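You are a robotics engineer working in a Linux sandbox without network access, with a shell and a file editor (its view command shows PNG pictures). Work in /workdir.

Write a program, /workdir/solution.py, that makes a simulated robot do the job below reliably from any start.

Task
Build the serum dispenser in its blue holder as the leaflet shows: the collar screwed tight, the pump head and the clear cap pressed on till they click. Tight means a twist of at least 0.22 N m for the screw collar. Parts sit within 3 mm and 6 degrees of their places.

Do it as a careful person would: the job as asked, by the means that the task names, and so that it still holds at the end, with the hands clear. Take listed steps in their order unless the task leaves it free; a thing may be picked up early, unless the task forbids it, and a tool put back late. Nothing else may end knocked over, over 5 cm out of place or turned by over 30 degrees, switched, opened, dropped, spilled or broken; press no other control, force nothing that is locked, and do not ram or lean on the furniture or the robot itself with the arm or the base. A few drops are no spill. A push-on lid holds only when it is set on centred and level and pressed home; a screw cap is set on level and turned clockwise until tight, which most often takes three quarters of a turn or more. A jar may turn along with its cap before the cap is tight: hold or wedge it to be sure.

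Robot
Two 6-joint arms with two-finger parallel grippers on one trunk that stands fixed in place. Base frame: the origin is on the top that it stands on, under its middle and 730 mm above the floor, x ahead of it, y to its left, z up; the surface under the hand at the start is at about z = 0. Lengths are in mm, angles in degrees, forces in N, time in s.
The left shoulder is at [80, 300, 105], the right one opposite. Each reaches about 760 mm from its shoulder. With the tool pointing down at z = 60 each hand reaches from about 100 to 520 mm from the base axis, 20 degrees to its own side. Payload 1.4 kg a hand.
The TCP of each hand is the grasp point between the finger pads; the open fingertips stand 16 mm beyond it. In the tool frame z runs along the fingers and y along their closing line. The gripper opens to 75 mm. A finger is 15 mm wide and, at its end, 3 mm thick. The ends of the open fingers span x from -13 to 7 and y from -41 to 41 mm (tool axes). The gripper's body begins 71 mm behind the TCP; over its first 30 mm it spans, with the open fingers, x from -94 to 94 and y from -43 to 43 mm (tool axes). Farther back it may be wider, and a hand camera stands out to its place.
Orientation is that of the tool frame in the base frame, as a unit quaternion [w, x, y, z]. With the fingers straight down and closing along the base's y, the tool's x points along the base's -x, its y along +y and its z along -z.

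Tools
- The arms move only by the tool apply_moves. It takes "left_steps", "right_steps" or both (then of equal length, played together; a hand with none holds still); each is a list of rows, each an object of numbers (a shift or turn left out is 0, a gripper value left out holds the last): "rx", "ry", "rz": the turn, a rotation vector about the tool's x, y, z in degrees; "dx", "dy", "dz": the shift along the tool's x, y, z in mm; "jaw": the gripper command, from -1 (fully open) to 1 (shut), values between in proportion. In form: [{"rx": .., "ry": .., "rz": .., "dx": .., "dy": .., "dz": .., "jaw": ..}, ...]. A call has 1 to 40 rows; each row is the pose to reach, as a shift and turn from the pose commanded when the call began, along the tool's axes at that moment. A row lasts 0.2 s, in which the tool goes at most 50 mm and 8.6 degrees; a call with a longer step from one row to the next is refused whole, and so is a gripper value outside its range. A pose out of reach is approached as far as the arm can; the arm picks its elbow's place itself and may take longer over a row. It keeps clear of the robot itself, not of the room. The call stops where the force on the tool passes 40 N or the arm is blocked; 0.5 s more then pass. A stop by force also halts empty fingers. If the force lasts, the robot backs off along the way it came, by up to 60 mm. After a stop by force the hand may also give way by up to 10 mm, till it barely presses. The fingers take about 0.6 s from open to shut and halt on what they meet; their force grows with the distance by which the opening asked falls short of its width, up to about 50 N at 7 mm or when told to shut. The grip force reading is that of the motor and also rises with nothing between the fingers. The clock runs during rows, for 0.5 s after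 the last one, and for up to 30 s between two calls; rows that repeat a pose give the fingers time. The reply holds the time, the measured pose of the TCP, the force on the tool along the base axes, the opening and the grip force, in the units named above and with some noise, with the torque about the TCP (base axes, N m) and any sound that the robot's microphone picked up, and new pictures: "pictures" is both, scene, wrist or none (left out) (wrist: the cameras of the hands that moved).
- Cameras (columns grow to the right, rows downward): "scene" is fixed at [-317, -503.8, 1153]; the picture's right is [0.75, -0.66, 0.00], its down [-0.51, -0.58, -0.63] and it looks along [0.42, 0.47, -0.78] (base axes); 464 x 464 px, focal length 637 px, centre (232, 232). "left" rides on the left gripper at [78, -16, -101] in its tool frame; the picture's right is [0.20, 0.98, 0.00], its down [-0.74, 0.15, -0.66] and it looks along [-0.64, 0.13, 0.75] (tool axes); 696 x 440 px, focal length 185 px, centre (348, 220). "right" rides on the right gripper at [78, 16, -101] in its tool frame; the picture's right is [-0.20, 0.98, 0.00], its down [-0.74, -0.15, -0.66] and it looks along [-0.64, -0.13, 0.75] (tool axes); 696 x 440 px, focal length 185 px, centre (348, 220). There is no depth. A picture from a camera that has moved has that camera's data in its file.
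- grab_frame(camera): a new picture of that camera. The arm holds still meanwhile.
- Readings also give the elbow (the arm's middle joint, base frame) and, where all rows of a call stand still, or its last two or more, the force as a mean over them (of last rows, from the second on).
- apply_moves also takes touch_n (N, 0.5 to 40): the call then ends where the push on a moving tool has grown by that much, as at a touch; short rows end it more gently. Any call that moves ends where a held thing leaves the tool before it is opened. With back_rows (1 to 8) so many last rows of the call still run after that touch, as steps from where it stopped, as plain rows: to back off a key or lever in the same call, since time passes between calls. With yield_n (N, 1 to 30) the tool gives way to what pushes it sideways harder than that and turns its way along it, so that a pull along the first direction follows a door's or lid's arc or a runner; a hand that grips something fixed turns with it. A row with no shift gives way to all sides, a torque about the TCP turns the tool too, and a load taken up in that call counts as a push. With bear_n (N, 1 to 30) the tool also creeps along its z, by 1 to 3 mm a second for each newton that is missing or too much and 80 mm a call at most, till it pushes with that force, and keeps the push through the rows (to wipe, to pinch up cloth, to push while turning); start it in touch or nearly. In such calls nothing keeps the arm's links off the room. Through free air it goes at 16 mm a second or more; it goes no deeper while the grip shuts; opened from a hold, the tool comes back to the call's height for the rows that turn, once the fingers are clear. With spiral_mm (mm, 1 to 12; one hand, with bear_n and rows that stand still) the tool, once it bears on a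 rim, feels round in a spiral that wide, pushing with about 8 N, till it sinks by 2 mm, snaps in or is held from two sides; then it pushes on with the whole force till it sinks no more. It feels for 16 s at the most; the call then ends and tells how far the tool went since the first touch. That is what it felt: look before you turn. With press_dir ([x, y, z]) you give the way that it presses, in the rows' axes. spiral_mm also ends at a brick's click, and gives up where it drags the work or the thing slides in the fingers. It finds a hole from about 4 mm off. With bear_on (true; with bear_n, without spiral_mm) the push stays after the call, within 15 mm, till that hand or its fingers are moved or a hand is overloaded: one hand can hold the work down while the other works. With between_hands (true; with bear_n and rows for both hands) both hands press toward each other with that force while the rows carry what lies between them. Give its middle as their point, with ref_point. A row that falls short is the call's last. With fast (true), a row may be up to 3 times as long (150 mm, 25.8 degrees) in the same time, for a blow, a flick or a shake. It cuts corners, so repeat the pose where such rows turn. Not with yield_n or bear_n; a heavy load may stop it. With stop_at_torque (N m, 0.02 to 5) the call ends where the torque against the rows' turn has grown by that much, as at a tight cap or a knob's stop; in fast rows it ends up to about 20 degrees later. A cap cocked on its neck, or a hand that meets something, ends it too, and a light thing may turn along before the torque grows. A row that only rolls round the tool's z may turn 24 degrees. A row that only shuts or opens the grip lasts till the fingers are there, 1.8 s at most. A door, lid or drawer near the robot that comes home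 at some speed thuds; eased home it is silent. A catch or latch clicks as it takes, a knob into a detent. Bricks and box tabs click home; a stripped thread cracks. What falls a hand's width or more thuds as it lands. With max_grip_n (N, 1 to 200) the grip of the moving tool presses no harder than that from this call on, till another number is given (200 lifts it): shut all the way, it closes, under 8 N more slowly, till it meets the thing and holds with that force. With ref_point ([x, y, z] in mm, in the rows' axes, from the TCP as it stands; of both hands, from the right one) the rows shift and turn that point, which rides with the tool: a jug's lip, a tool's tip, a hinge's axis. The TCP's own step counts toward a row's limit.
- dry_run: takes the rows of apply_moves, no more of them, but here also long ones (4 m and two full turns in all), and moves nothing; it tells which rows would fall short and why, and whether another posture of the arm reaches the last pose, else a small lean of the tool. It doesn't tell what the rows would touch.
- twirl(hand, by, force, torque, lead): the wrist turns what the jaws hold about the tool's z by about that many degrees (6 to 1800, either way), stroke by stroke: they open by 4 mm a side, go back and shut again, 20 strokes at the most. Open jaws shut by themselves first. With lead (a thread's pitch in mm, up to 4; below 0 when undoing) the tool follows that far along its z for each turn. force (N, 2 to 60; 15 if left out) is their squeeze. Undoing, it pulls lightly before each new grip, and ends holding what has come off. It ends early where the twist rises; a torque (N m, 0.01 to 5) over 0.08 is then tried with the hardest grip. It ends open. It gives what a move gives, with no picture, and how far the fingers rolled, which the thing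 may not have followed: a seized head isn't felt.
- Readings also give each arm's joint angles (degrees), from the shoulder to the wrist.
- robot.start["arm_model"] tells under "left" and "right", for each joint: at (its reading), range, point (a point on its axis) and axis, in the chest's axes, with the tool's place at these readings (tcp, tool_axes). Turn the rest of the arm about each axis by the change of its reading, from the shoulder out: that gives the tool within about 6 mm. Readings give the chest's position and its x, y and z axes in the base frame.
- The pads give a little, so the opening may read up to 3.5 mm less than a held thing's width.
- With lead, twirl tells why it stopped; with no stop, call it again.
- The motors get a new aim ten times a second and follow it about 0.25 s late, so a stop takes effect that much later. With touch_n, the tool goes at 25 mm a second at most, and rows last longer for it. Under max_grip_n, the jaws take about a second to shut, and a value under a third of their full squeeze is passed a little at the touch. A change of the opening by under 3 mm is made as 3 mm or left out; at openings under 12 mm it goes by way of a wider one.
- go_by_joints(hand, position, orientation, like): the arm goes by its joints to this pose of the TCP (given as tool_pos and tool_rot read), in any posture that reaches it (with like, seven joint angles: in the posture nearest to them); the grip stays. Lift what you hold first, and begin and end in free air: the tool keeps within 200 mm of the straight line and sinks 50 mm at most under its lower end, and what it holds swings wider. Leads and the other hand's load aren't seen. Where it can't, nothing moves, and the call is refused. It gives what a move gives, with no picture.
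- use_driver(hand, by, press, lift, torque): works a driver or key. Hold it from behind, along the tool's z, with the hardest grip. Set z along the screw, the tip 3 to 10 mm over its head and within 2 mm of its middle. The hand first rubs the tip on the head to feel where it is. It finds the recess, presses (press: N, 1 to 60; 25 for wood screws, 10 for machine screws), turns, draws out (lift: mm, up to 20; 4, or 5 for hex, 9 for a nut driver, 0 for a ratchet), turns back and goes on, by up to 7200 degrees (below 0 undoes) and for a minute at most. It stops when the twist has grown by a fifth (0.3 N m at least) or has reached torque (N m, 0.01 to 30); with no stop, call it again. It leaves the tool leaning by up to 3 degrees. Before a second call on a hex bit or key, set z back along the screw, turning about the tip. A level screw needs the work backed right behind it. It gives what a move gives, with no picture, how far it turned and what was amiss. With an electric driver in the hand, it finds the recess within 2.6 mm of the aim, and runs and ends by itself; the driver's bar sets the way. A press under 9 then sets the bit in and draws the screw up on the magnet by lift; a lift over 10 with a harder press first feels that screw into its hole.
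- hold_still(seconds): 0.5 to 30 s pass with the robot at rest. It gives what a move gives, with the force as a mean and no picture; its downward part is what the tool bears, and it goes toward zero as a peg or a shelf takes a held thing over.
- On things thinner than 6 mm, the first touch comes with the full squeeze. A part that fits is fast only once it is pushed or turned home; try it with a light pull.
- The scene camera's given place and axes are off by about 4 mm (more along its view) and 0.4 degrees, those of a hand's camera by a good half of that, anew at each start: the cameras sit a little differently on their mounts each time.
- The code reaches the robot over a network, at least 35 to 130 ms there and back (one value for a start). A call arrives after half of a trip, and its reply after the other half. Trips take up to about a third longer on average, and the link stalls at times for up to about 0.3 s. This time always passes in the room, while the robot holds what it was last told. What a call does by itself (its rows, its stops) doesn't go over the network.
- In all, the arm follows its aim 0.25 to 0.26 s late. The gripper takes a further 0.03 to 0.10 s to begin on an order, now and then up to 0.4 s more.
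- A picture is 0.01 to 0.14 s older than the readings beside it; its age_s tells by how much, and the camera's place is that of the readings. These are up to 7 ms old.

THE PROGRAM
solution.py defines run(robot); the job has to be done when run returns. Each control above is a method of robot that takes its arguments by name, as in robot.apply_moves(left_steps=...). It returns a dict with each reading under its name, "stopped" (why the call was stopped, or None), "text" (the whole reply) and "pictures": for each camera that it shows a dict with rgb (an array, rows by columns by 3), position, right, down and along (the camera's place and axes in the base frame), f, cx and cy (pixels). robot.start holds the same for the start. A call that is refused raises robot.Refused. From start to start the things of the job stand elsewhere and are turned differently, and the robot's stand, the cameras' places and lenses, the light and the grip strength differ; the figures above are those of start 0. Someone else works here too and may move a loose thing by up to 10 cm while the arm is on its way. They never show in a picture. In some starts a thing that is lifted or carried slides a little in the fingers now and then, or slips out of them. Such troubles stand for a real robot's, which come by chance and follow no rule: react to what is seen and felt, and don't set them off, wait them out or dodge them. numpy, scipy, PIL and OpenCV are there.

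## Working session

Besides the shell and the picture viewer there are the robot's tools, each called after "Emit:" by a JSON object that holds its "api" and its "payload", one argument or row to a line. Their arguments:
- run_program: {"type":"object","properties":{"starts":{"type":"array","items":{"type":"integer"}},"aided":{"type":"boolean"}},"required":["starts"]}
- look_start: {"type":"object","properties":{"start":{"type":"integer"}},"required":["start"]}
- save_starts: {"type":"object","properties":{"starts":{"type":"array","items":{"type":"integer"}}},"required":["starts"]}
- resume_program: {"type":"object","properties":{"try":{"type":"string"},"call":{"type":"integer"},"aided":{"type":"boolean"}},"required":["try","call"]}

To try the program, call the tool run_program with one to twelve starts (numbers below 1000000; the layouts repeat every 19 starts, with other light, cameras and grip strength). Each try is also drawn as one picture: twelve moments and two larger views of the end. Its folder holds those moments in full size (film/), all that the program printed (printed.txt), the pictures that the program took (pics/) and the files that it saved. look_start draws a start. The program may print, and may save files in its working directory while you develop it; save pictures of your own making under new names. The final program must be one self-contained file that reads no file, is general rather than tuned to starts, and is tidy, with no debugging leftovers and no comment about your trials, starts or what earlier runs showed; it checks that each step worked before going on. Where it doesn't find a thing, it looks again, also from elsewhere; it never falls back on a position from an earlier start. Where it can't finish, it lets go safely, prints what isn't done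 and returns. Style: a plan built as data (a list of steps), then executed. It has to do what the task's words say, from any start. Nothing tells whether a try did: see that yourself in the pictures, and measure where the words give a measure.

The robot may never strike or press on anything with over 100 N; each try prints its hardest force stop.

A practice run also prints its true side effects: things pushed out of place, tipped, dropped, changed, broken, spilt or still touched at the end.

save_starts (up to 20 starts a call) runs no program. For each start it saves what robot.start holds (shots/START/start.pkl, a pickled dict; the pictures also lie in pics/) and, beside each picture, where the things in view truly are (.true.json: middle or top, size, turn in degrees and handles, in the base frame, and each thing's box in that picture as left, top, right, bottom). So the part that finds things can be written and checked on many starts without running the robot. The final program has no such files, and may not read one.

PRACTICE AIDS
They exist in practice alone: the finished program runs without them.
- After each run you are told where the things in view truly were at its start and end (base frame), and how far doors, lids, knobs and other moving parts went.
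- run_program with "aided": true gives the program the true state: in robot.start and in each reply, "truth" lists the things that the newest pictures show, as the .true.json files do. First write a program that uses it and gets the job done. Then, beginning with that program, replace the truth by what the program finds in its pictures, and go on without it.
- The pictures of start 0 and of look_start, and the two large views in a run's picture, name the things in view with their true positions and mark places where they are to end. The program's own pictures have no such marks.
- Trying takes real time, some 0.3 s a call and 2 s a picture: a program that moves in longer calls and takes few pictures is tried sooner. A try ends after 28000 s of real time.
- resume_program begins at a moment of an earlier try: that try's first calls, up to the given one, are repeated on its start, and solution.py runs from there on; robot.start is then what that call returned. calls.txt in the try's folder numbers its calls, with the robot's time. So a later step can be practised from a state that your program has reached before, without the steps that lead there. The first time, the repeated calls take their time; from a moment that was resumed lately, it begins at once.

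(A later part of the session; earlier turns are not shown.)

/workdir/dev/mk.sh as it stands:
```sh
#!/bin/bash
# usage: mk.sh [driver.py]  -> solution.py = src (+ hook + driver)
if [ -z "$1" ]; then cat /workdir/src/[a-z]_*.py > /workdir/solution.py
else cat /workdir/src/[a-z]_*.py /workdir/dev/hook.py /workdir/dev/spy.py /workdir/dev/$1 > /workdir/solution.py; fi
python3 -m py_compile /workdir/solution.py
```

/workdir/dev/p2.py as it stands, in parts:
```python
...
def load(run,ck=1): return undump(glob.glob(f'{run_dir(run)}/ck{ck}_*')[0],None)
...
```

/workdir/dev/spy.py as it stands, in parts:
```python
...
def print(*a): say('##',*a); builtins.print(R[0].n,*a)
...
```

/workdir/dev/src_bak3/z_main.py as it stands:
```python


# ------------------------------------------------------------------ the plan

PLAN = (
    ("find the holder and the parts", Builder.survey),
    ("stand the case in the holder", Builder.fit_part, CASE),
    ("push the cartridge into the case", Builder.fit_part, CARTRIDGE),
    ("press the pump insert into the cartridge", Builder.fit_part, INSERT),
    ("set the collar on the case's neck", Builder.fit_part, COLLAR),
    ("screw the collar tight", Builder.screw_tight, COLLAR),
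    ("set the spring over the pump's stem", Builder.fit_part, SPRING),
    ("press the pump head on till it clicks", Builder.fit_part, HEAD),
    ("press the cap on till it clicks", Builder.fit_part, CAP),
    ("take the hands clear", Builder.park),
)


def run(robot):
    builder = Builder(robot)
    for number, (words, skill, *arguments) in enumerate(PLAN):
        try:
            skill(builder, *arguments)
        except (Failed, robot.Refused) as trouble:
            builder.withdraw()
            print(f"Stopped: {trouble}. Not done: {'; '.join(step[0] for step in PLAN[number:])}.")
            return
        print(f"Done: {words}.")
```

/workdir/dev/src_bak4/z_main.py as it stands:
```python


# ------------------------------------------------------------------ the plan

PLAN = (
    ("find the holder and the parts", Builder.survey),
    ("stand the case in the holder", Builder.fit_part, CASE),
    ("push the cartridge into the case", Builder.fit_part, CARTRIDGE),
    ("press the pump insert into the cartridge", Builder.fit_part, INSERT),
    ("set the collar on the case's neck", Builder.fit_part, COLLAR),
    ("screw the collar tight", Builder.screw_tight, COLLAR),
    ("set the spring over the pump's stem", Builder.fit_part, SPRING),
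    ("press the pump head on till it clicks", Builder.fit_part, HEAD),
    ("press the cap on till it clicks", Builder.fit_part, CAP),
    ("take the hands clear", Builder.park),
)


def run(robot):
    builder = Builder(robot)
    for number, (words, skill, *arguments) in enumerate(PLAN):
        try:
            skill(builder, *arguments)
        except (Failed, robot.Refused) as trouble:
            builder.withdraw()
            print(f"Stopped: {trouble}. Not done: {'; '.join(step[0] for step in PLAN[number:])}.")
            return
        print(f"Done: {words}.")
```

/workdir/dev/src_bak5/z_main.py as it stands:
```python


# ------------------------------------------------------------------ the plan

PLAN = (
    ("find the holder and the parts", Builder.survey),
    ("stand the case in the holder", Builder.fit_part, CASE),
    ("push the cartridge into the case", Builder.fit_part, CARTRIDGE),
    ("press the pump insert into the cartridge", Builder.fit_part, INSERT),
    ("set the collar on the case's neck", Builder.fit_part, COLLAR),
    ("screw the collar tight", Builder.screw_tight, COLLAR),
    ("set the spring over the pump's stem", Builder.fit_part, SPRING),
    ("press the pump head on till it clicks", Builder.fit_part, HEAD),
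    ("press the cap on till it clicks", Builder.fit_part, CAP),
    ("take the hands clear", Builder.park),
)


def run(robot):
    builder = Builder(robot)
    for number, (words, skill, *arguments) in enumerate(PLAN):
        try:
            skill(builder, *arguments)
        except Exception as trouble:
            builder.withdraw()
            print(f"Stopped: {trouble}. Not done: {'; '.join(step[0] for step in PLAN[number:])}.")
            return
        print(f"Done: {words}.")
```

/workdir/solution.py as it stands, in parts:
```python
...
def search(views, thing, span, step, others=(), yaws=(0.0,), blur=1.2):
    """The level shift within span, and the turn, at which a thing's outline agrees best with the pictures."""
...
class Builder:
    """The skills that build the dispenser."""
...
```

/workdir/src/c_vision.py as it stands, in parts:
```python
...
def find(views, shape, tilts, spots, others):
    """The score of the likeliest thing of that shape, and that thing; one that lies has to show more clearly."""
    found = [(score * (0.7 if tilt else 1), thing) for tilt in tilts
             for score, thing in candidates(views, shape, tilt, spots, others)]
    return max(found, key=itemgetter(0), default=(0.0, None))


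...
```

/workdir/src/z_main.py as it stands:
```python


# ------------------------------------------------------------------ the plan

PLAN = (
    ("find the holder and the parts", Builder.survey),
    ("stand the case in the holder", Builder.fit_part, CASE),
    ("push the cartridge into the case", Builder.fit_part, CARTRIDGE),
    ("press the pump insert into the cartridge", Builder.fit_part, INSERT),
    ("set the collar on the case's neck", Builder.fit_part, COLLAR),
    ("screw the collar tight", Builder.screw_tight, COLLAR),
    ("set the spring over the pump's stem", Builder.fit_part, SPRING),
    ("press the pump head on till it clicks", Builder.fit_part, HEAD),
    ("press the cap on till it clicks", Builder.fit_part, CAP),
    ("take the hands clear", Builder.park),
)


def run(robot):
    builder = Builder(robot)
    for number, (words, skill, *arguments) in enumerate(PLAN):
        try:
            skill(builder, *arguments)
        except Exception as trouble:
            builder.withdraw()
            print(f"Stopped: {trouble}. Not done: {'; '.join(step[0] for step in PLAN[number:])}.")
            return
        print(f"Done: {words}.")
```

Emit:
{"api": "run_program", "payload": {
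  "starts": [33,40,41,42,43,44,47,50,52,53,55,58],
  "aided": true
}}

```text
start 33: the program ran to its end; ended at 986 s after 524 calls; force stops 0; side effects: none; picture: runs/040_start33/film.png
truly, at the start (base frame, mm): square outer case middle [333.0, -105.0, 41.0], turned 30.0 degrees; serum cartridge middle [235.0, 119.0, 44.0], turned 92.0 degrees; pump insert middle [371.0, 58.0, 23.0], turned -145.0 degrees; return spring middle [189.0, -137.0, 6.0], turned -132.0 degrees; screw collar middle [146.0, 83.0, 15.0], turned 112.0 degrees; pump head middle [388.0, -41.0, 13.0], turned -62.0 degrees; clear cap middle [439.0, 52.0, 21.0], turned -161.0 degrees; yellow hose plug middle [339.0, -285.0, 7.0], turned 180.0 degrees; black hose plug middle [293.0, -285.0, 7.0], turned 180.0 degrees; white hose plug middle [247.0, -285.0, 7.0], turned 180.0 degrees; pump stand middle [280.0, 190.0, 7.0], turned -90.0 degrees; red hose plug middle [201.0, -285.0, 7.0], turned 180.0 degrees; serum dispenser leaflet middle [579.0, 0.0, 133.0], turned -90.0 degrees
truly, at the end (base frame, mm): square outer case middle [300.0, 0.0, 51.0], turned 89.0 degrees; pump insert middle [301.0, -1.0, 111.0], turned -159.0 degrees; screw collar middle [300.0, 0.0, 97.0], turned 78.0 degrees; pump head middle [301.0, -1.0, 131.0], turned -50.0 degrees; clear cap middle [300.0, 0.0, 128.0], turned -179.0 degrees; white hose plug middle [247.0, -285.0, 7.0], turned 180.0 degrees; red hose plug middle [201.0, -285.0, 7.0], turned 180.0 degrees; black hose plug middle [293.0, -285.0, 7.0], turned 180.0 degrees; yellow hose plug middle [339.0, -285.0, 7.0], turned 180.0 degrees
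ALL DONE 524 1754

start 40: the program ran to its end; ended at 939 s after 492 calls; force stops 0; side effects: none; picture: runs/040_start40/film.png
truly, at the start (base frame, mm): square outer case middle [241.0, -112.0, 41.0], turned 166.0 degrees; serum cartridge middle [190.0, -7.0, 44.0], turned -76.0 degrees; pump insert middle [381.0, 175.0, 23.0], turned -82.0 degrees; return spring middle [303.0, -111.0, 6.0], turned -69.0 degrees; screw collar middle [398.0, -15.0, 15.0], turned 21.0 degrees; pump head middle [348.0, -140.0, 13.0], turned 169.0 degrees; clear cap middle [247.0, 119.0, 21.0], turned -89.0 degrees; yellow hose plug middle [339.0, -285.0, 7.0], turned 180.0 degrees; black hose plug middle [293.0, -285.0, 7.0], turned 180.0 degrees; pump stand middle [280.0, 190.0, 7.0], turned -90.0 degrees; white hose plug middle [247.0, -285.0, 7.0], turned 180.0 degrees; serum dispenser leaflet middle [551.0, 76.0, 133.0], turned -94.0 degrees
truly, at the end (base frame, mm): square outer case middle [300.0, 0.0, 51.0], turned -180.0 degrees; serum cartridge middle [300.0, 0.0, 58.0], turned -83.0 degrees; pump insert middle [300.0, 0.0, 111.0], turned -112.0 degrees; return spring middle [300.0, 0.0, 120.0], turned -59.0 degrees; screw collar middle [300.0, 0.0, 97.0], turned 7.0 degrees; pump head middle [300.0, 0.0, 131.0], turned -165.0 degrees; clear cap middle [300.0, 0.0, 128.0], turned -104.0 degrees; white hose plug middle [247.0, -285.0, 7.0], turned 180.0 degrees; black hose plug middle [293.0, -285.0, 7.0], turned 180.0 degrees; red hose plug middle [201.0, -285.0, 7.0], turned 180.0 degrees; yellow hose plug middle [339.0, -285.0, 7.0], turned 180.0 degrees; pump stand middle [280.0, 190.0, 7.0], turned -90.0 degrees; hose chart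 middle [597.0, -650.0, 114.0], turned -90.0 degrees; serum dispenser leaflet middle [551.0, 76.0, 133.0], turned -94.0 degrees
ALL DONE 492 1734

start 41: the program ran to its end; ended at 1028 s after 507 calls; force stops 0; side effects: none; picture: runs/040_start41/film.png
truly, at the start (base frame, mm): square outer case middle [319.0, 289.0, 41.0], turned -23.0 degrees; serum cartridge middle [425.0, -31.0, 44.0], turned -170.0 degrees; pump insert middle [378.0, 174.0, 23.0], turned -101.0 degrees; return spring middle [242.0, -110.0, 6.0], turned 66.0 degrees; screw collar middle [224.0, 266.0, 15.0], turned -8.0 degrees; pump head middle [247.0, 134.0, 13.0], turned 107.0 degrees; clear cap middle [397.0, -161.0, 21.0], turned -140.0 degrees; yellow hose plug middle [339.0, -285.0, 7.0], turned 180.0 degrees; black hose plug middle [293.0, -285.0, 7.0], turned 180.0 degrees; pump stand middle [280.0, 190.0, 7.0], turned -90.0 degrees; white hose plug middle [247.0, -285.0, 7.0], turned 180.0 degrees; red hose plug middle [201.0, -285.0, 7.0], turned 180.0 degrees; serum dispenser leaflet middle [578.0, -43.0, 133.0], turned -91.0 degrees
truly, at the end (base frame, mm): square outer case middle [300.0, 0.0, 51.0], turned -91.0 degrees; pump insert middle [301.0, 0.0, 111.0], turned -134.0 degrees; return spring middle [301.0, -1.0, 120.0], turned 65.0 degrees; screw collar middle [300.0, 0.0, 97.0], turned -95.0 degrees; pump head middle [301.0, 0.0, 131.0], turned 91.0 degrees; clear cap middle [300.0, 0.0, 128.0], turned -112.0 degrees; white hose plug middle [247.0, -285.0, 7.0], turned 180.0 degrees; black hose plug middle [293.0, -285.0, 7.0], turned 180.0 degrees; red hose plug middle [201.0, -285.0, 7.0], turned 180.0 degrees; yellow hose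 plug middle [339.0, -285.0, 7.0], turned 180.0 degrees; pump stand middle [280.0, 190.0, 7.0], turned -90.0 degrees; hose chart middle [597.0, -650.0, 114.0], turned -90.0 degrees
ALL DONE 507 1823

start 42: the program ran to its end; ended at 1011 s after 507 calls; force stops 0; side effects: none; picture: runs/040_start42/film.png
truly, at the start (base frame, mm): square outer case middle [144.0, 125.0, 41.0], turned 175.0 degrees; serum cartridge middle [179.0, -66.0, 44.0], turned 44.0 degrees; pump insert middle [205.0, 153.0, 23.0], turned 52.0 degrees; return spring middle [366.0, -188.0, 6.0], turned -172.0 degrees; screw collar middle [304.0, 188.0, 15.0], turned 122.0 degrees; pump head middle [83.0, 30.0, 13.0], turned 59.0 degrees; clear cap middle [247.0, -104.0, 21.0], turned -164.0 degrees; yellow hose plug middle [289.0, -235.0, 7.0], turned 180.0 degrees; black hose plug middle [243.0, -235.0, 7.0], turned 180.0 degrees; white hose plug middle [197.0, -235.0, 7.0], turned 180.0 degrees; pump stand middle [230.0, 240.0, 7.0], turned -90.0 degrees; serum dispenser leaflet middle [530.0, 128.0, 133.0], turned -90.0 degrees; hose chart middle [547.0, -600.0, 114.0], turned -90.0 degrees
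truly, at the end (base frame, mm): square outer case middle [250.0, 50.0, 51.0], turned 178.0 degrees; pump insert middle [250.0, 50.0, 111.0], turned 12.0 degrees; screw collar middle [250.0, 50.0, 97.0], turned 80.0 degrees; pump head middle [250.0, 50.0, 131.0], turned 153.0 degrees; clear cap middle [250.0, 50.0, 128.0], turned -153.0 degrees; pump stand middle [230.0, 240.0, 7.0], turned -90.0 degrees; black hose plug middle [243.0, -235.0, 7.0], turned 180.0 degrees; yellow hose plug middle [289.0, -235.0, 7.0], turned 180.0 degrees; white hose plug middle [197.0, -235.0, 7.0], turned 180.0 degrees; red hose plug middle [151.0, -235.0, 7.0], turned 180.0 degrees; hose chart middle [547.0, -600.0, 114.0], turned -90.0 degrees; serum dispenser leaflet middle [530.0, 128.0, 133.0], turned -90.0 degrees
ALL DONE 507 1857

start 43: the program ran to its end; ended at 1050 s after 525 calls; force stops 0; side effects: none; picture: runs/040_start43/film.png
truly, at the start (base frame, mm): square outer case middle [315.0, 245.0, 41.0], turned -132.0 degrees; serum cartridge middle [212.0, -85.0, 44.0], turned -160.0 degrees; pump insert middle [127.0, -20.0, 23.0], turned -95.0 degrees; return spring middle [338.0, -132.0, 6.0], turned -29.0 degrees; screw collar middle [201.0, 93.0, 15.0], turned -9.0 degrees; pump head middle [55.0, 56.0, 13.0], turned -110.0 degrees; clear cap middle [349.0, 101.0, 21.0], turned -36.0 degrees; yellow hose plug middle [289.0, -285.0, 7.0], turned 180.0 degrees; black hose plug middle [243.0, -285.0, 7.0], turned 180.0 degrees; pump stand middle [230.0, 190.0, 7.0], turned -90.0 degrees; white hose plug middle [197.0, -285.0, 7.0], turned 180.0 degrees; serum dispenser leaflet middle [511.0, 4.0, 133.0], turned -88.0 degrees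; red hose plug middle [151.0, -285.0, 7.0], turned 180.0 degrees
truly, at the end (base frame, mm): square outer case middle [250.0, 0.0, 51.0], turned 179.0 degrees; pump insert middle [249.0, 0.0, 111.0], turned -74.0 degrees; screw collar middle [250.0, 0.0, 97.0], turned -31.0 degrees; pump head middle [249.0, 0.0, 131.0], turned -37.0 degrees; clear cap middle [250.0, 0.0, 128.0], turned -66.0 degrees; black hose plug middle [243.0, -285.0, 7.0], turned 180.0 degrees; yellow hose plug middle [289.0, -285.0, 7.0], turned 180.0 degrees; white hose plug middle [197.0, -285.0, 7.0], turned 180.0 degrees; red hose plug middle [151.0, -285.0, 7.0], turned 180.0 degrees; pump stand middle [230.0, 190.0, 7.0], turned -90.0 degrees; hose chart middle [547.0, -650.0, 114.0], turned -90.0 degrees
ALL DONE 525 1940

start 44: the program ran to its end; ended at 938 s after 490 calls; force stops 0; side effects: none; picture: runs/040_start44/film.png
truly, at the start (base frame, mm): square outer case middle [348.0, -3.0, 41.0], turned 68.0 degrees; serum cartridge middle [73.0, 152.0, 44.0], turned -86.0 degrees; pump insert middle [97.0, 35.0, 23.0], turned -124.0 degrees; return spring middle [260.0, -50.0, 6.0], turned 67.0 degrees; screw collar middle [199.0, -46.0, 15.0], turned 129.0 degrees; pump head middle [302.0, -95.0, 13.0], turned -4.0 degrees; clear cap middle [198.0, 133.0, 21.0], turned -86.0 degrees; yellow hose plug middle [289.0, -235.0, 7.0], turned 180.0 degrees; black hose plug middle [243.0, -235.0, 7.0], turned 180.0 degrees; white hose plug middle [197.0, -235.0, 7.0], turned 180.0 degrees; red hose plug middle [151.0, -235.0, 7.0], turned 180.0 degrees; pump stand middle [230.0, 240.0, 7.0], turned -90.0 degrees; serum dispenser leaflet middle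 [513.0, 64.0, 133.0], turned -96.0 degrees; hose chart middle [547.0, -600.0, 114.0], turned -90.0 degrees
truly, at the end (base frame, mm): square outer case middle [249.0, 49.0, 51.0], turned 90.0 degrees; pump insert middle [250.0, 50.0, 111.0], turned -66.0 degrees; screw collar middle [249.0, 49.0, 97.0], turned 131.0 degrees; pump head middle [250.0, 50.0, 131.0], turned 2.0 degrees; clear cap middle [249.0, 49.0, 128.0], turned -97.0 degrees; black hose plug middle [243.0, -235.0, 7.0], turned 180.0 degrees; pump stand middle [230.0, 240.0, 7.0], turned -90.0 degrees; yellow hose plug middle [289.0, -235.0, 7.0], turned 180.0 degrees; white hose plug middle [197.0, -235.0, 7.0], turned 180.0 degrees; red hose plug middle [151.0, -235.0, 7.0], turned 180.0 degrees; hose chart middle [547.0, -600.0, 114.0], turned -90.0 degrees; serum dispenser leaflet middle [513.0, 64.0, 133.0], turned -96.0 degrees
ALL DONE 490 1733

start 47: the program ran to its end; ended at 1103 s after 567 calls; force stops 0; side effects: none; picture: runs/040_start47/film.png
truly, at the start (base frame, mm): square outer case middle [310.0, -29.0, 41.0], turned 176.0 degrees; serum cartridge middle [333.0, 166.0, 44.0], turned -136.0 degrees; screw collar middle [202.0, -80.0, 15.0], turned 35.0 degrees; pump head middle [275.0, -89.0, 13.0], turned 148.0 degrees; clear cap middle [167.0, 7.0, 21.0], turned -4.0 degrees; yellow hose plug middle [289.0, -235.0, 7.0], turned 180.0 degrees; black hose plug middle [243.0, -235.0, 7.0], turned 180.0 degrees; white hose plug middle [197.0, -235.0, 7.0], turned 180.0 degrees; red hose plug middle [151.0, -235.0, 7.0], turned 180.0 degrees; pump stand middle [230.0, 240.0, 7.0], turned -90.0 degrees; serum dispenser leaflet middle [509.0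, 0.0, 133.0], turned -85.0 degrees; hose chart middle [547.0, -600.0, 114.0], turned -90.0 degrees
truly, at the end (base frame, mm): square outer case middle [250.0, 50.0, 51.0], turned 179.0 degrees; pump insert middle [250.0, 49.0, 111.0], turned -25.0 degrees; screw collar middle [250.0, 50.0, 97.0], turned 41.0 degrees; pump head middle [250.0, 49.0, 131.0], turned 157.0 degrees; clear cap middle [250.0, 50.0, 128.0], turned 3.0 degrees; black hose plug middle [243.0, -235.0, 7.0], turned 180.0 degrees; pump stand middle [230.0, 240.0, 7.0], turned -90.0 degrees; white hose plug middle [197.0, -235.0, 7.0], turned 180.0 degrees; yellow hose plug middle [289.0, -235.0, 7.0], turned 180.0 degrees; red hose plug middle [151.0, -235.0, 7.0], turned 180.0 degrees; hose chart middle [547.0, -600.0, 114.0], turned -90.0 degrees
178 Trying again: the pump insert was not where it had been.
ALL DONE 567 1931

start 50: the program ran to its end; ended at 1020 s after 510 calls; force stops 0; side effects: none; picture: runs/040_start50/film.png
truly, at the start (base frame, mm): square outer case middle [169.0, 28.0, 41.0], turned -47.0 degrees; serum cartridge middle [234.0, -101.0, 44.0], turned -44.0 degrees; pump insert middle [220.0, 144.0, 23.0], turned 88.0 degrees; return spring middle [399.0, 12.0, 6.0], turned 176.0 degrees; screw collar middle [427.0, -106.0, 15.0], turned 78.0 degrees; pump head middle [469.0, -203.0, 13.0], turned 38.0 degrees; clear cap middle [356.0, 117.0, 21.0], turned 174.0 degrees; yellow hose plug middle [339.0, -285.0, 7.0], turned 180.0 degrees; black hose plug middle [293.0, -285.0, 7.0], turned 180.0 degrees; pump stand middle [280.0, 190.0, 7.0], turned -90.0 degrees; white hose plug middle [247.0, -285.0, 7.0], turned 180.0 degrees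; red hose plug middle [201.0, -285.0, 7.0], turned 180.0 degrees; serum dispenser leaflet middle [571.0, 53.0, 133.0], turned -90.0 degrees
truly, at the end (base frame, mm): square outer case middle [300.0, 0.0, 51.0], turned -90.0 degrees; pump insert middle [300.0, -1.0, 111.0], turned 69.0 degrees; screw collar middle [300.0, 0.0, 97.0], turned 123.0 degrees; pump head middle [300.0, -1.0, 131.0], turned 58.0 degrees; clear cap middle [300.0, 0.0, 128.0], turned 154.0 degrees; white hose plug middle [247.0, -285.0, 7.0], turned 180.0 degrees; black hose plug middle [293.0, -285.0, 7.0], turned 180.0 degrees; red hose plug middle [201.0, -285.0, 7.0], turned 180.0 degrees; yellow hose plug middle [339.0, -285.0, 7.0], turned 180.0 degrees; pump stand middle [280.0, 190.0, 7.0], turned -90.0 degrees; hose chart middle [597.0, -650.0, 114.0], turned -90.0 degrees
ALL DONE 510 1784

start 52: the program ran to its end; ended at 944 s after 497 calls; force stops 0; side effects: none; picture: runs/040_start52/film.png
truly, at the start (base frame, mm): square outer case middle [333.0, -105.0, 41.0], turned 30.0 degrees; serum cartridge middle [235.0, 119.0, 44.0], turned 92.0 degrees; pump insert middle [371.0, 58.0, 23.0], turned -145.0 degrees; return spring middle [189.0, -137.0, 6.0], turned -132.0 degrees; screw collar middle [146.0, 83.0, 15.0], turned 112.0 degrees; pump head middle [388.0, -41.0, 13.0], turned -62.0 degrees; clear cap middle [439.0, 52.0, 21.0], turned -161.0 degrees; yellow hose plug middle [339.0, -285.0, 7.0], turned 180.0 degrees; black hose plug middle [293.0, -285.0, 7.0], turned 180.0 degrees; white hose plug middle [247.0, -285.0, 7.0], turned 180.0 degrees; pump stand middle [280.0, 190.0, 7.0], turned -90.0 degrees; red hose plug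 middle [201.0, -285.0, 7.0], turned 180.0 degrees; serum dispenser leaflet middle [579.0, 0.0, 133.0], turned -90.0 degrees
truly, at the end (base frame, mm): square outer case middle [300.0, -1.0, 51.0], turned 90.0 degrees; pump insert middle [301.0, -1.0, 111.0], turned -158.0 degrees; screw collar middle [300.0, -1.0, 97.0], turned 75.0 degrees; pump head middle [301.0, -1.0, 131.0], turned -49.0 degrees; clear cap middle [300.0, -1.0, 128.0], turned 180.0 degrees; white hose plug middle [247.0, -285.0, 7.0], turned 180.0 degrees; red hose plug middle [201.0, -285.0, 7.0], turned 180.0 degrees; black hose plug middle [293.0, -285.0, 7.0], turned 180.0 degrees; yellow hose plug middle [339.0, -285.0, 7.0], turned 180.0 degrees; pump stand middle [280.0, 190.0, 7.0], turned -90.0 degrees; hose chart middle [597.0, -650.0, 114.0], turned -90.0 degrees
ALL DONE 497 1693

start 53: the program ran to its end; ended at 895 s after 477 calls; force stops 0; side effects: none; picture: runs/040_start53/film.png
truly, at the start (base frame, mm): square outer case middle [307.0, 227.0, 41.0], turned 175.0 degrees; serum cartridge middle [114.0, 107.0, 44.0], turned 76.0 degrees; pump insert middle [234.0, 203.0, 23.0], turned -179.0 degrees; return spring middle [423.0, 104.0, 6.0], turned 127.0 degrees; screw collar middle [416.0, 227.0, 15.0], turned 163.0 degrees; pump head middle [259.0, -115.0, 13.0], turned -124.0 degrees; clear cap middle [193.0, 28.0, 21.0], turned -130.0 degrees; yellow hose plug middle [339.0, -185.0, 7.0], turned 180.0 degrees; black hose plug middle [293.0, -185.0, 7.0], turned 180.0 degrees; pump stand middle [280.0, 290.0, 7.0], turned -90.0 degrees; red hose plug middle [201.0, -185.0, 7.0], turned 180.0 degrees; serum dispenser leaflet middle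 [571.0, 86.0, 133.0], turned -93.0 degrees; hose chart middle [597.0, -550.0, 114.0], turned -90.0 degrees
truly, at the end (base frame, mm): square outer case middle [300.0, 100.0, 51.0], turned 179.0 degrees; pump insert middle [300.0, 100.0, 111.0], turned 148.0 degrees; screw collar middle [300.0, 100.0, 97.0], turned 124.0 degrees; pump head middle [300.0, 100.0, 131.0], turned -99.0 degrees; clear cap middle [300.0, 100.0, 128.0], turned -106.0 degrees; pump stand middle [280.0, 290.0, 7.0], turned -90.0 degrees; white hose plug middle [247.0, -185.0, 7.0], turned 180.0 degrees; black hose plug middle [293.0, -185.0, 7.0], turned 180.0 degrees; red hose plug middle [201.0, -185.0, 7.0], turned 180.0 degrees; yellow hose plug middle [339.0, -185.0, 7.0], turned 180.0 degrees; hose chart middle [597.0, -550.0, 114.0], turned -90.0 degrees; serum dispenser leaflet middle [571.0, 86.0, 133.0], turned -93.0 degrees
ALL DONE 477 1687

start 55: the program ran to its end; ended at 1026 s after 550 calls; force stops 0; side effects: none; picture: runs/040_start55/film.png
truly, at the start (base frame, mm): square outer case middle [84.0, 158.0, 41.0], turned -8.0 degrees; serum cartridge middle [317.0, -137.0, 44.0], turned -113.0 degrees; pump insert middle [375.0, 18.0, 23.0], turned 106.0 degrees; screw collar middle [182.0, -28.0, 15.0], turned -149.0 degrees; pump head middle [322.0, 135.0, 13.0], turned -161.0 degrees; clear cap middle [405.0, 113.0, 21.0], turned -56.0 degrees; yellow hose plug middle [339.0, -285.0, 7.0], turned 180.0 degrees; black hose plug middle [293.0, -285.0, 7.0], turned 180.0 degrees; white hose plug middle [247.0, -285.0, 7.0], turned 180.0 degrees; pump stand middle [280.0, 190.0, 7.0], turned -90.0 degrees; red hose plug middle [201.0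, -285.0, 7.0], turned 180.0 degrees; serum dispenser leaflet middle [575.0, -42.0, 133.0], turned -92.0 degrees
truly, at the end (base frame, mm): square outer case middle [301.0, -1.0, 51.0], turned 0.0 degrees; pump insert middle [301.0, -1.0, 111.0], turned 99.0 degrees; screw collar middle [301.0, -1.0, 97.0], turned 173.0 degrees; pump head middle [301.0, -1.0, 131.0], turned -180.0 degrees; clear cap middle [301.0, -1.0, 128.0], turned -78.0 degrees; white hose plug middle [247.0, -285.0, 7.0], turned 180.0 degrees; black hose plug middle [293.0, -285.0, 7.0], turned 180.0 degrees; red hose plug middle [201.0, -285.0, 7.0], turned 180.0 degrees; yellow hose plug middle [339.0, -285.0, 7.0], turned 180.0 degrees; pump stand middle [280.0, 190.0, 7.0], turned -90.0 degrees; hose chart middle [597.0, -650.0, 114.0], turned -90.0 degrees
64 Trying again: the left hand fell short of its goal.
ALL DONE 550 1815

start 58: the program ran to its end; ended at 1021 s after 514 calls; force stops 0; side effects: none; picture: runs/040_start58/film.png
truly, at the start (base frame, mm): square outer case middle [388.0, 78.0, 41.0], turned 54.0 degrees; serum cartridge middle [410.0, -61.0, 44.0], turned 174.0 degrees; pump insert middle [114.0, 127.0, 23.0], turned -38.0 degrees; return spring middle [430.0, 8.0, 6.0], turned -123.0 degrees; screw collar middle [138.0, 22.0, 15.0], turned 52.0 degrees; pump head middle [206.0, 18.0, 13.0], turned 125.0 degrees; clear cap middle [156.0, -62.0, 21.0], turned -29.0 degrees; yellow hose plug middle [339.0, -285.0, 7.0], turned 180.0 degrees; black hose plug middle [293.0, -285.0, 7.0], turned 180.0 degrees; pump stand middle [280.0, 190.0, 7.0], turned -90.0 degrees; white hose plug middle [247.0, -285.0, 7.0], turned 180.0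 degrees; red hose plug middle [201.0, -285.0, 7.0], turned 180.0 degrees; serum dispenser leaflet middle [572.0, -19.0, 133.0], turned -92.0 degrees
truly, at the end (base frame, mm): square outer case middle [300.0, 0.0, 51.0], turned 0.0 degrees; pump insert middle [300.0, 0.0, 111.0], turned -45.0 degrees; return spring middle [299.0, 0.0, 120.0], turned -146.0 degrees; screw collar middle [300.0, 0.0, 97.0], turned 17.0 degrees; pump head middle [300.0, 0.0, 131.0], turned 102.0 degrees; clear cap middle [300.0, 0.0, 128.0], turned -52.0 degrees; white hose plug middle [247.0, -285.0, 7.0], turned 180.0 degrees; red hose plug middle [201.0, -285.0, 7.0], turned 180.0 degrees; black hose plug middle [293.0, -285.0, 7.0], turned 180.0 degrees; yellow hose plug middle [339.0, -285.0, 7.0], turned 180.0 degrees; pump stand middle [280.0, 190.0, 7.0], turned -90.0 degrees; hose chart middle [597.0, -650.0, 114.0], turned -90.0 degrees
186 Trying again: the pump insert was not where it had been.
ALL DONE 514 1860
```

```bash
cd /workdir; for d in runs/040_*; do echo "== $d: $(grep -c SLID $d/spy.txt) slid; heard: $(grep HEARD $d/spy.txt | awk '{$2="";print}' | tr '\n' ';' | cut -c1-200)"; grep "TRUE return spring" $d/spy.txt | tail -1 | cut -c1-80;  grep twist $d/spy.txt | tail -1 | awk '{print "   last twists", $(NF-2), $(NF-1)}'; done; grep -H SLID runs/040_*/spy.txt | cut -c1-150; python3 - <<'E'
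import pickle,numpy as np,glob,re
for d in sorted(glob.glob('runs/040_start*')):
    L=pickle.load(open(d+'/log.pkl','rb'))
    for i,(n,kw,r) in enumerate(L):
        for l in r.get('text','').split('\n'):
            if 'reach' in l or 'short' in l:
                side=l.split()[0]
                print(d[5:],i,l[l.find(':'):][:230],r.get(side+'_tool_pos'),r.get(side+'_joint angles'))
    del L
E
```

```text
== runs/040_start33: 0 slid; heard: 423  snap;470  snap;
 379       TRUE return spring [300.   0. 120.   0.] (was [301.   0. 146.   0.] )
   last twists 160:0.56/0.46 162:0.65/0.59
== runs/040_start40: 1 slid; heard: 434  snap;485  snap;
 392       TRUE return spring [300.   0. 120.   0.] (was [301.   0. 144.   0.] )
   last twists 162:0.59/0.46 164:0.65/0.51
== runs/040_start41: 0 slid; heard: 445  snap;500  snap;
 449       TRUE return spring [301.  -1. 120.   1.] (was [299.   0. 120.   0.] )
   last twists 162:0.56/0.47 164:0.66/0.55
== runs/040_start42: 0 slid; heard: 454  snap;500  snap;
 406       TRUE return spring [250.  50. 120.   0.] (was [250.  51. 146.   1.] )
   last twists 164:0.60/0.48 166:0.66/0.71
== runs/040_start43: 0 slid; heard: 461  snap;518  snap;
 465       TRUE return spring [250.  -1. 120.   1.] (was [250.   1. 120.   0.] )
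   last twists 162:0.53/0.47 164:0.66/0.55
== runs/040_start44: 0 slid; heard: 430  snap;483  snap;
 390       TRUE return spring [250.  50. 120.   0.] (was [250.  50. 145.   0.] )
   last twists 160:0.53/0.44 162:0.62/0.49
== runs/040_start47: 0 slid; heard: 514  snap;560  snap;
 470       TRUE return spring [249.  50. 120.   0.] (was [249.  50. 147.   0.] )
   last twists 172:0.58/0.58 174:0.67/0.62
== runs/040_start50: 0 slid; heard: 454  snap;503  snap;
 408       TRUE return spring [300.  -1. 120.   0.] (was [299.  -1. 146.   1.] )
   last twists 162:0.55/0.44 164:0.66/0.51
== runs/040_start52: 0 slid; heard: 442  snap;490  snap;
 401       TRUE return spring [301.   0. 120.   0.] (was [301.   0. 147.   0.] )
   last twists 164:0.59/0.52 166:0.64/0.62
== runs/040_start53: 0 slid; heard: 426  snap;470  snap;
 379       TRUE return spring [299. 100. 120.   0.] (was [299. 100. 147.   0.] )
   last twists 162:0.52/0.43 164:0.62/0.58
== runs/040_start55: 0 slid; heard: 451  snap;496  snap;
 412       TRUE return spring [299.  -1. 120.   0.] (was [299.  -1. 148.   0.] )
   last twists 166:0.53/0.52 168:0.65/0.61
== runs/040_start58: 0 slid; heard: 462  snap;507  snap;
 420       TRUE return spring [299.   0. 120.   0.] (was [298.  -2. 147.   1.] )
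   last twists 166:0.59/0.48 168:0.62/0.58
runs/040_start40/spy.txt: 112   held [ 0.  -1.2 -0.1  2.6  0.   4.9] m0.60/89 max 0.95 SLID w 28.5
040_start44 110 : row 4 (row 4: the arm would meet the other arm; short by 11.0 mm and 0.0 degrees) [73.0, 153.8, 187.3] [88.6, 37.3, 0.0, 40.0, 81.2, 87.9, -10.3]
040_start55 56 : row 7 (row 7: the arm would meet the robot's body; short by 3.0 mm and 0.0 degrees) [92.4, 175.9, 75.9] [66.9, -28.6, 0.0, 136.3, 71.7, 96.7, 61.1]
040_start55 59 : row 1 (row 1: the arm would meet the robot's body; short by 7.0 mm and 0.0 degrees) [93.3, 176.2, 74.3] [66.6, -28.5, 0.0, 136.5, 71.3, 96.7, 60.9]
040_start55 60 : row 1 (row 1: the arm would meet the robot's body; short by 6.0 mm and 0.0 degrees) [93.3, 176.2, 74.3] [66.6, -28.5, 0.0, 136.5, 71.3, 96.7, 60.9]
040_start55 61 : row 1 (row 1: the arm would meet the robot's body; short by 5.0 mm and 0.0 degrees) [93.3, 176.2, 74.3] [66.6, -28.5, 0.0, 136.5, 71.3, 96.7, 60.9]
040_start55 62 : row 1 (row 1: the arm would meet the robot's body; short by 10.0 mm and 0.0 degrees) [93.3, 176.2, 74.3] [66.6, -28.5, 0.0, 136.5, 71.3, 96.7, 60.9]
```

```bash
cd /workdir; python3 - <<'E'
s=open('src/z_main.py').read()
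s=s.replace("PLAN = (\n","PLAN = [\n").replace('''    ("take the hands clear", Builder.park),
)''','''    ("take the hands clear", Builder.park),
]''')
open('src/z_main.py','w').write(s)
E
dev/mk.sh; cp -r src dev/src_bak6; tail -30 solution.py; wc -l solution.py; python3 - <<'E'
import ast,re,collections
src=open('/workdir/solution.py').read(); t=ast.parse(src)
names=collections.Counter(re.findall(r'[A-Za-z_]\w*',src))
defs=[n.name for n in ast.walk(t) if isinstance(n,(ast.FunctionDef,ast.ClassDef))]
defs+=[x.id for n in ast.walk(t) if isinstance(n,ast.Name) and isinstance(n.ctx,ast.Store) for x in [n]]
defs+=[a.asname or a.name for n in ast.walk(t) if isinstance(n,(ast.Import,ast.ImportFrom)) for a in n.names]
defs+=[n.attr for n in ast.walk(t) if isinstance(n,ast.Attribute) and isinstance(n.ctx,ast.Store)]
print('used once:',sorted({d for d in defs if names[d]<2}))
print([l for l in src.split('\n') if re.search(r'open\(|truth|pickle|trial|\brun \d|start \d',l)])
print(max(map(len,src.split('\n'))))
E
```

```text
                self.let_go(min(self.arm.width + 18, JAW_SPAN), 10)
                self.park()


# ------------------------------------------------------------------ the plan

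PLAN = [
    ("find the holder and the parts", Builder.survey),
    ("stand the case in the holder", Builder.fit_part, CASE),
    ("push the cartridge into the case", Builder.fit_part, CARTRIDGE),
    ("press the pump insert into the cartridge", Builder.fit_part, INSERT),
    ("set the collar on the case's neck", Builder.fit_part, COLLAR),
    ("screw the collar tight", Builder.screw_tight, COLLAR),
    ("set the spring over the pump's stem", Builder.fit_part, SPRING),
    ("press the pump head on till it clicks", Builder.fit_part, HEAD),
    ("press the cap on till it clicks", Builder.fit_part, CAP),
    ("take the hands clear", Builder.park),
]


def run(robot):
    builder = Builder(robot)
    for number, (words, skill, *arguments) in enumerate(PLAN):
        try:
            skill(builder, *arguments)
        except Exception as trouble:
            builder.withdraw()
            print(f"Stopped: {trouble}. Not done: {'; '.join(step[0] for step in PLAN[number:])}.")
            return
        print(f"Done: {words}.")
1751 solution.py
used once: []
[]
120
```

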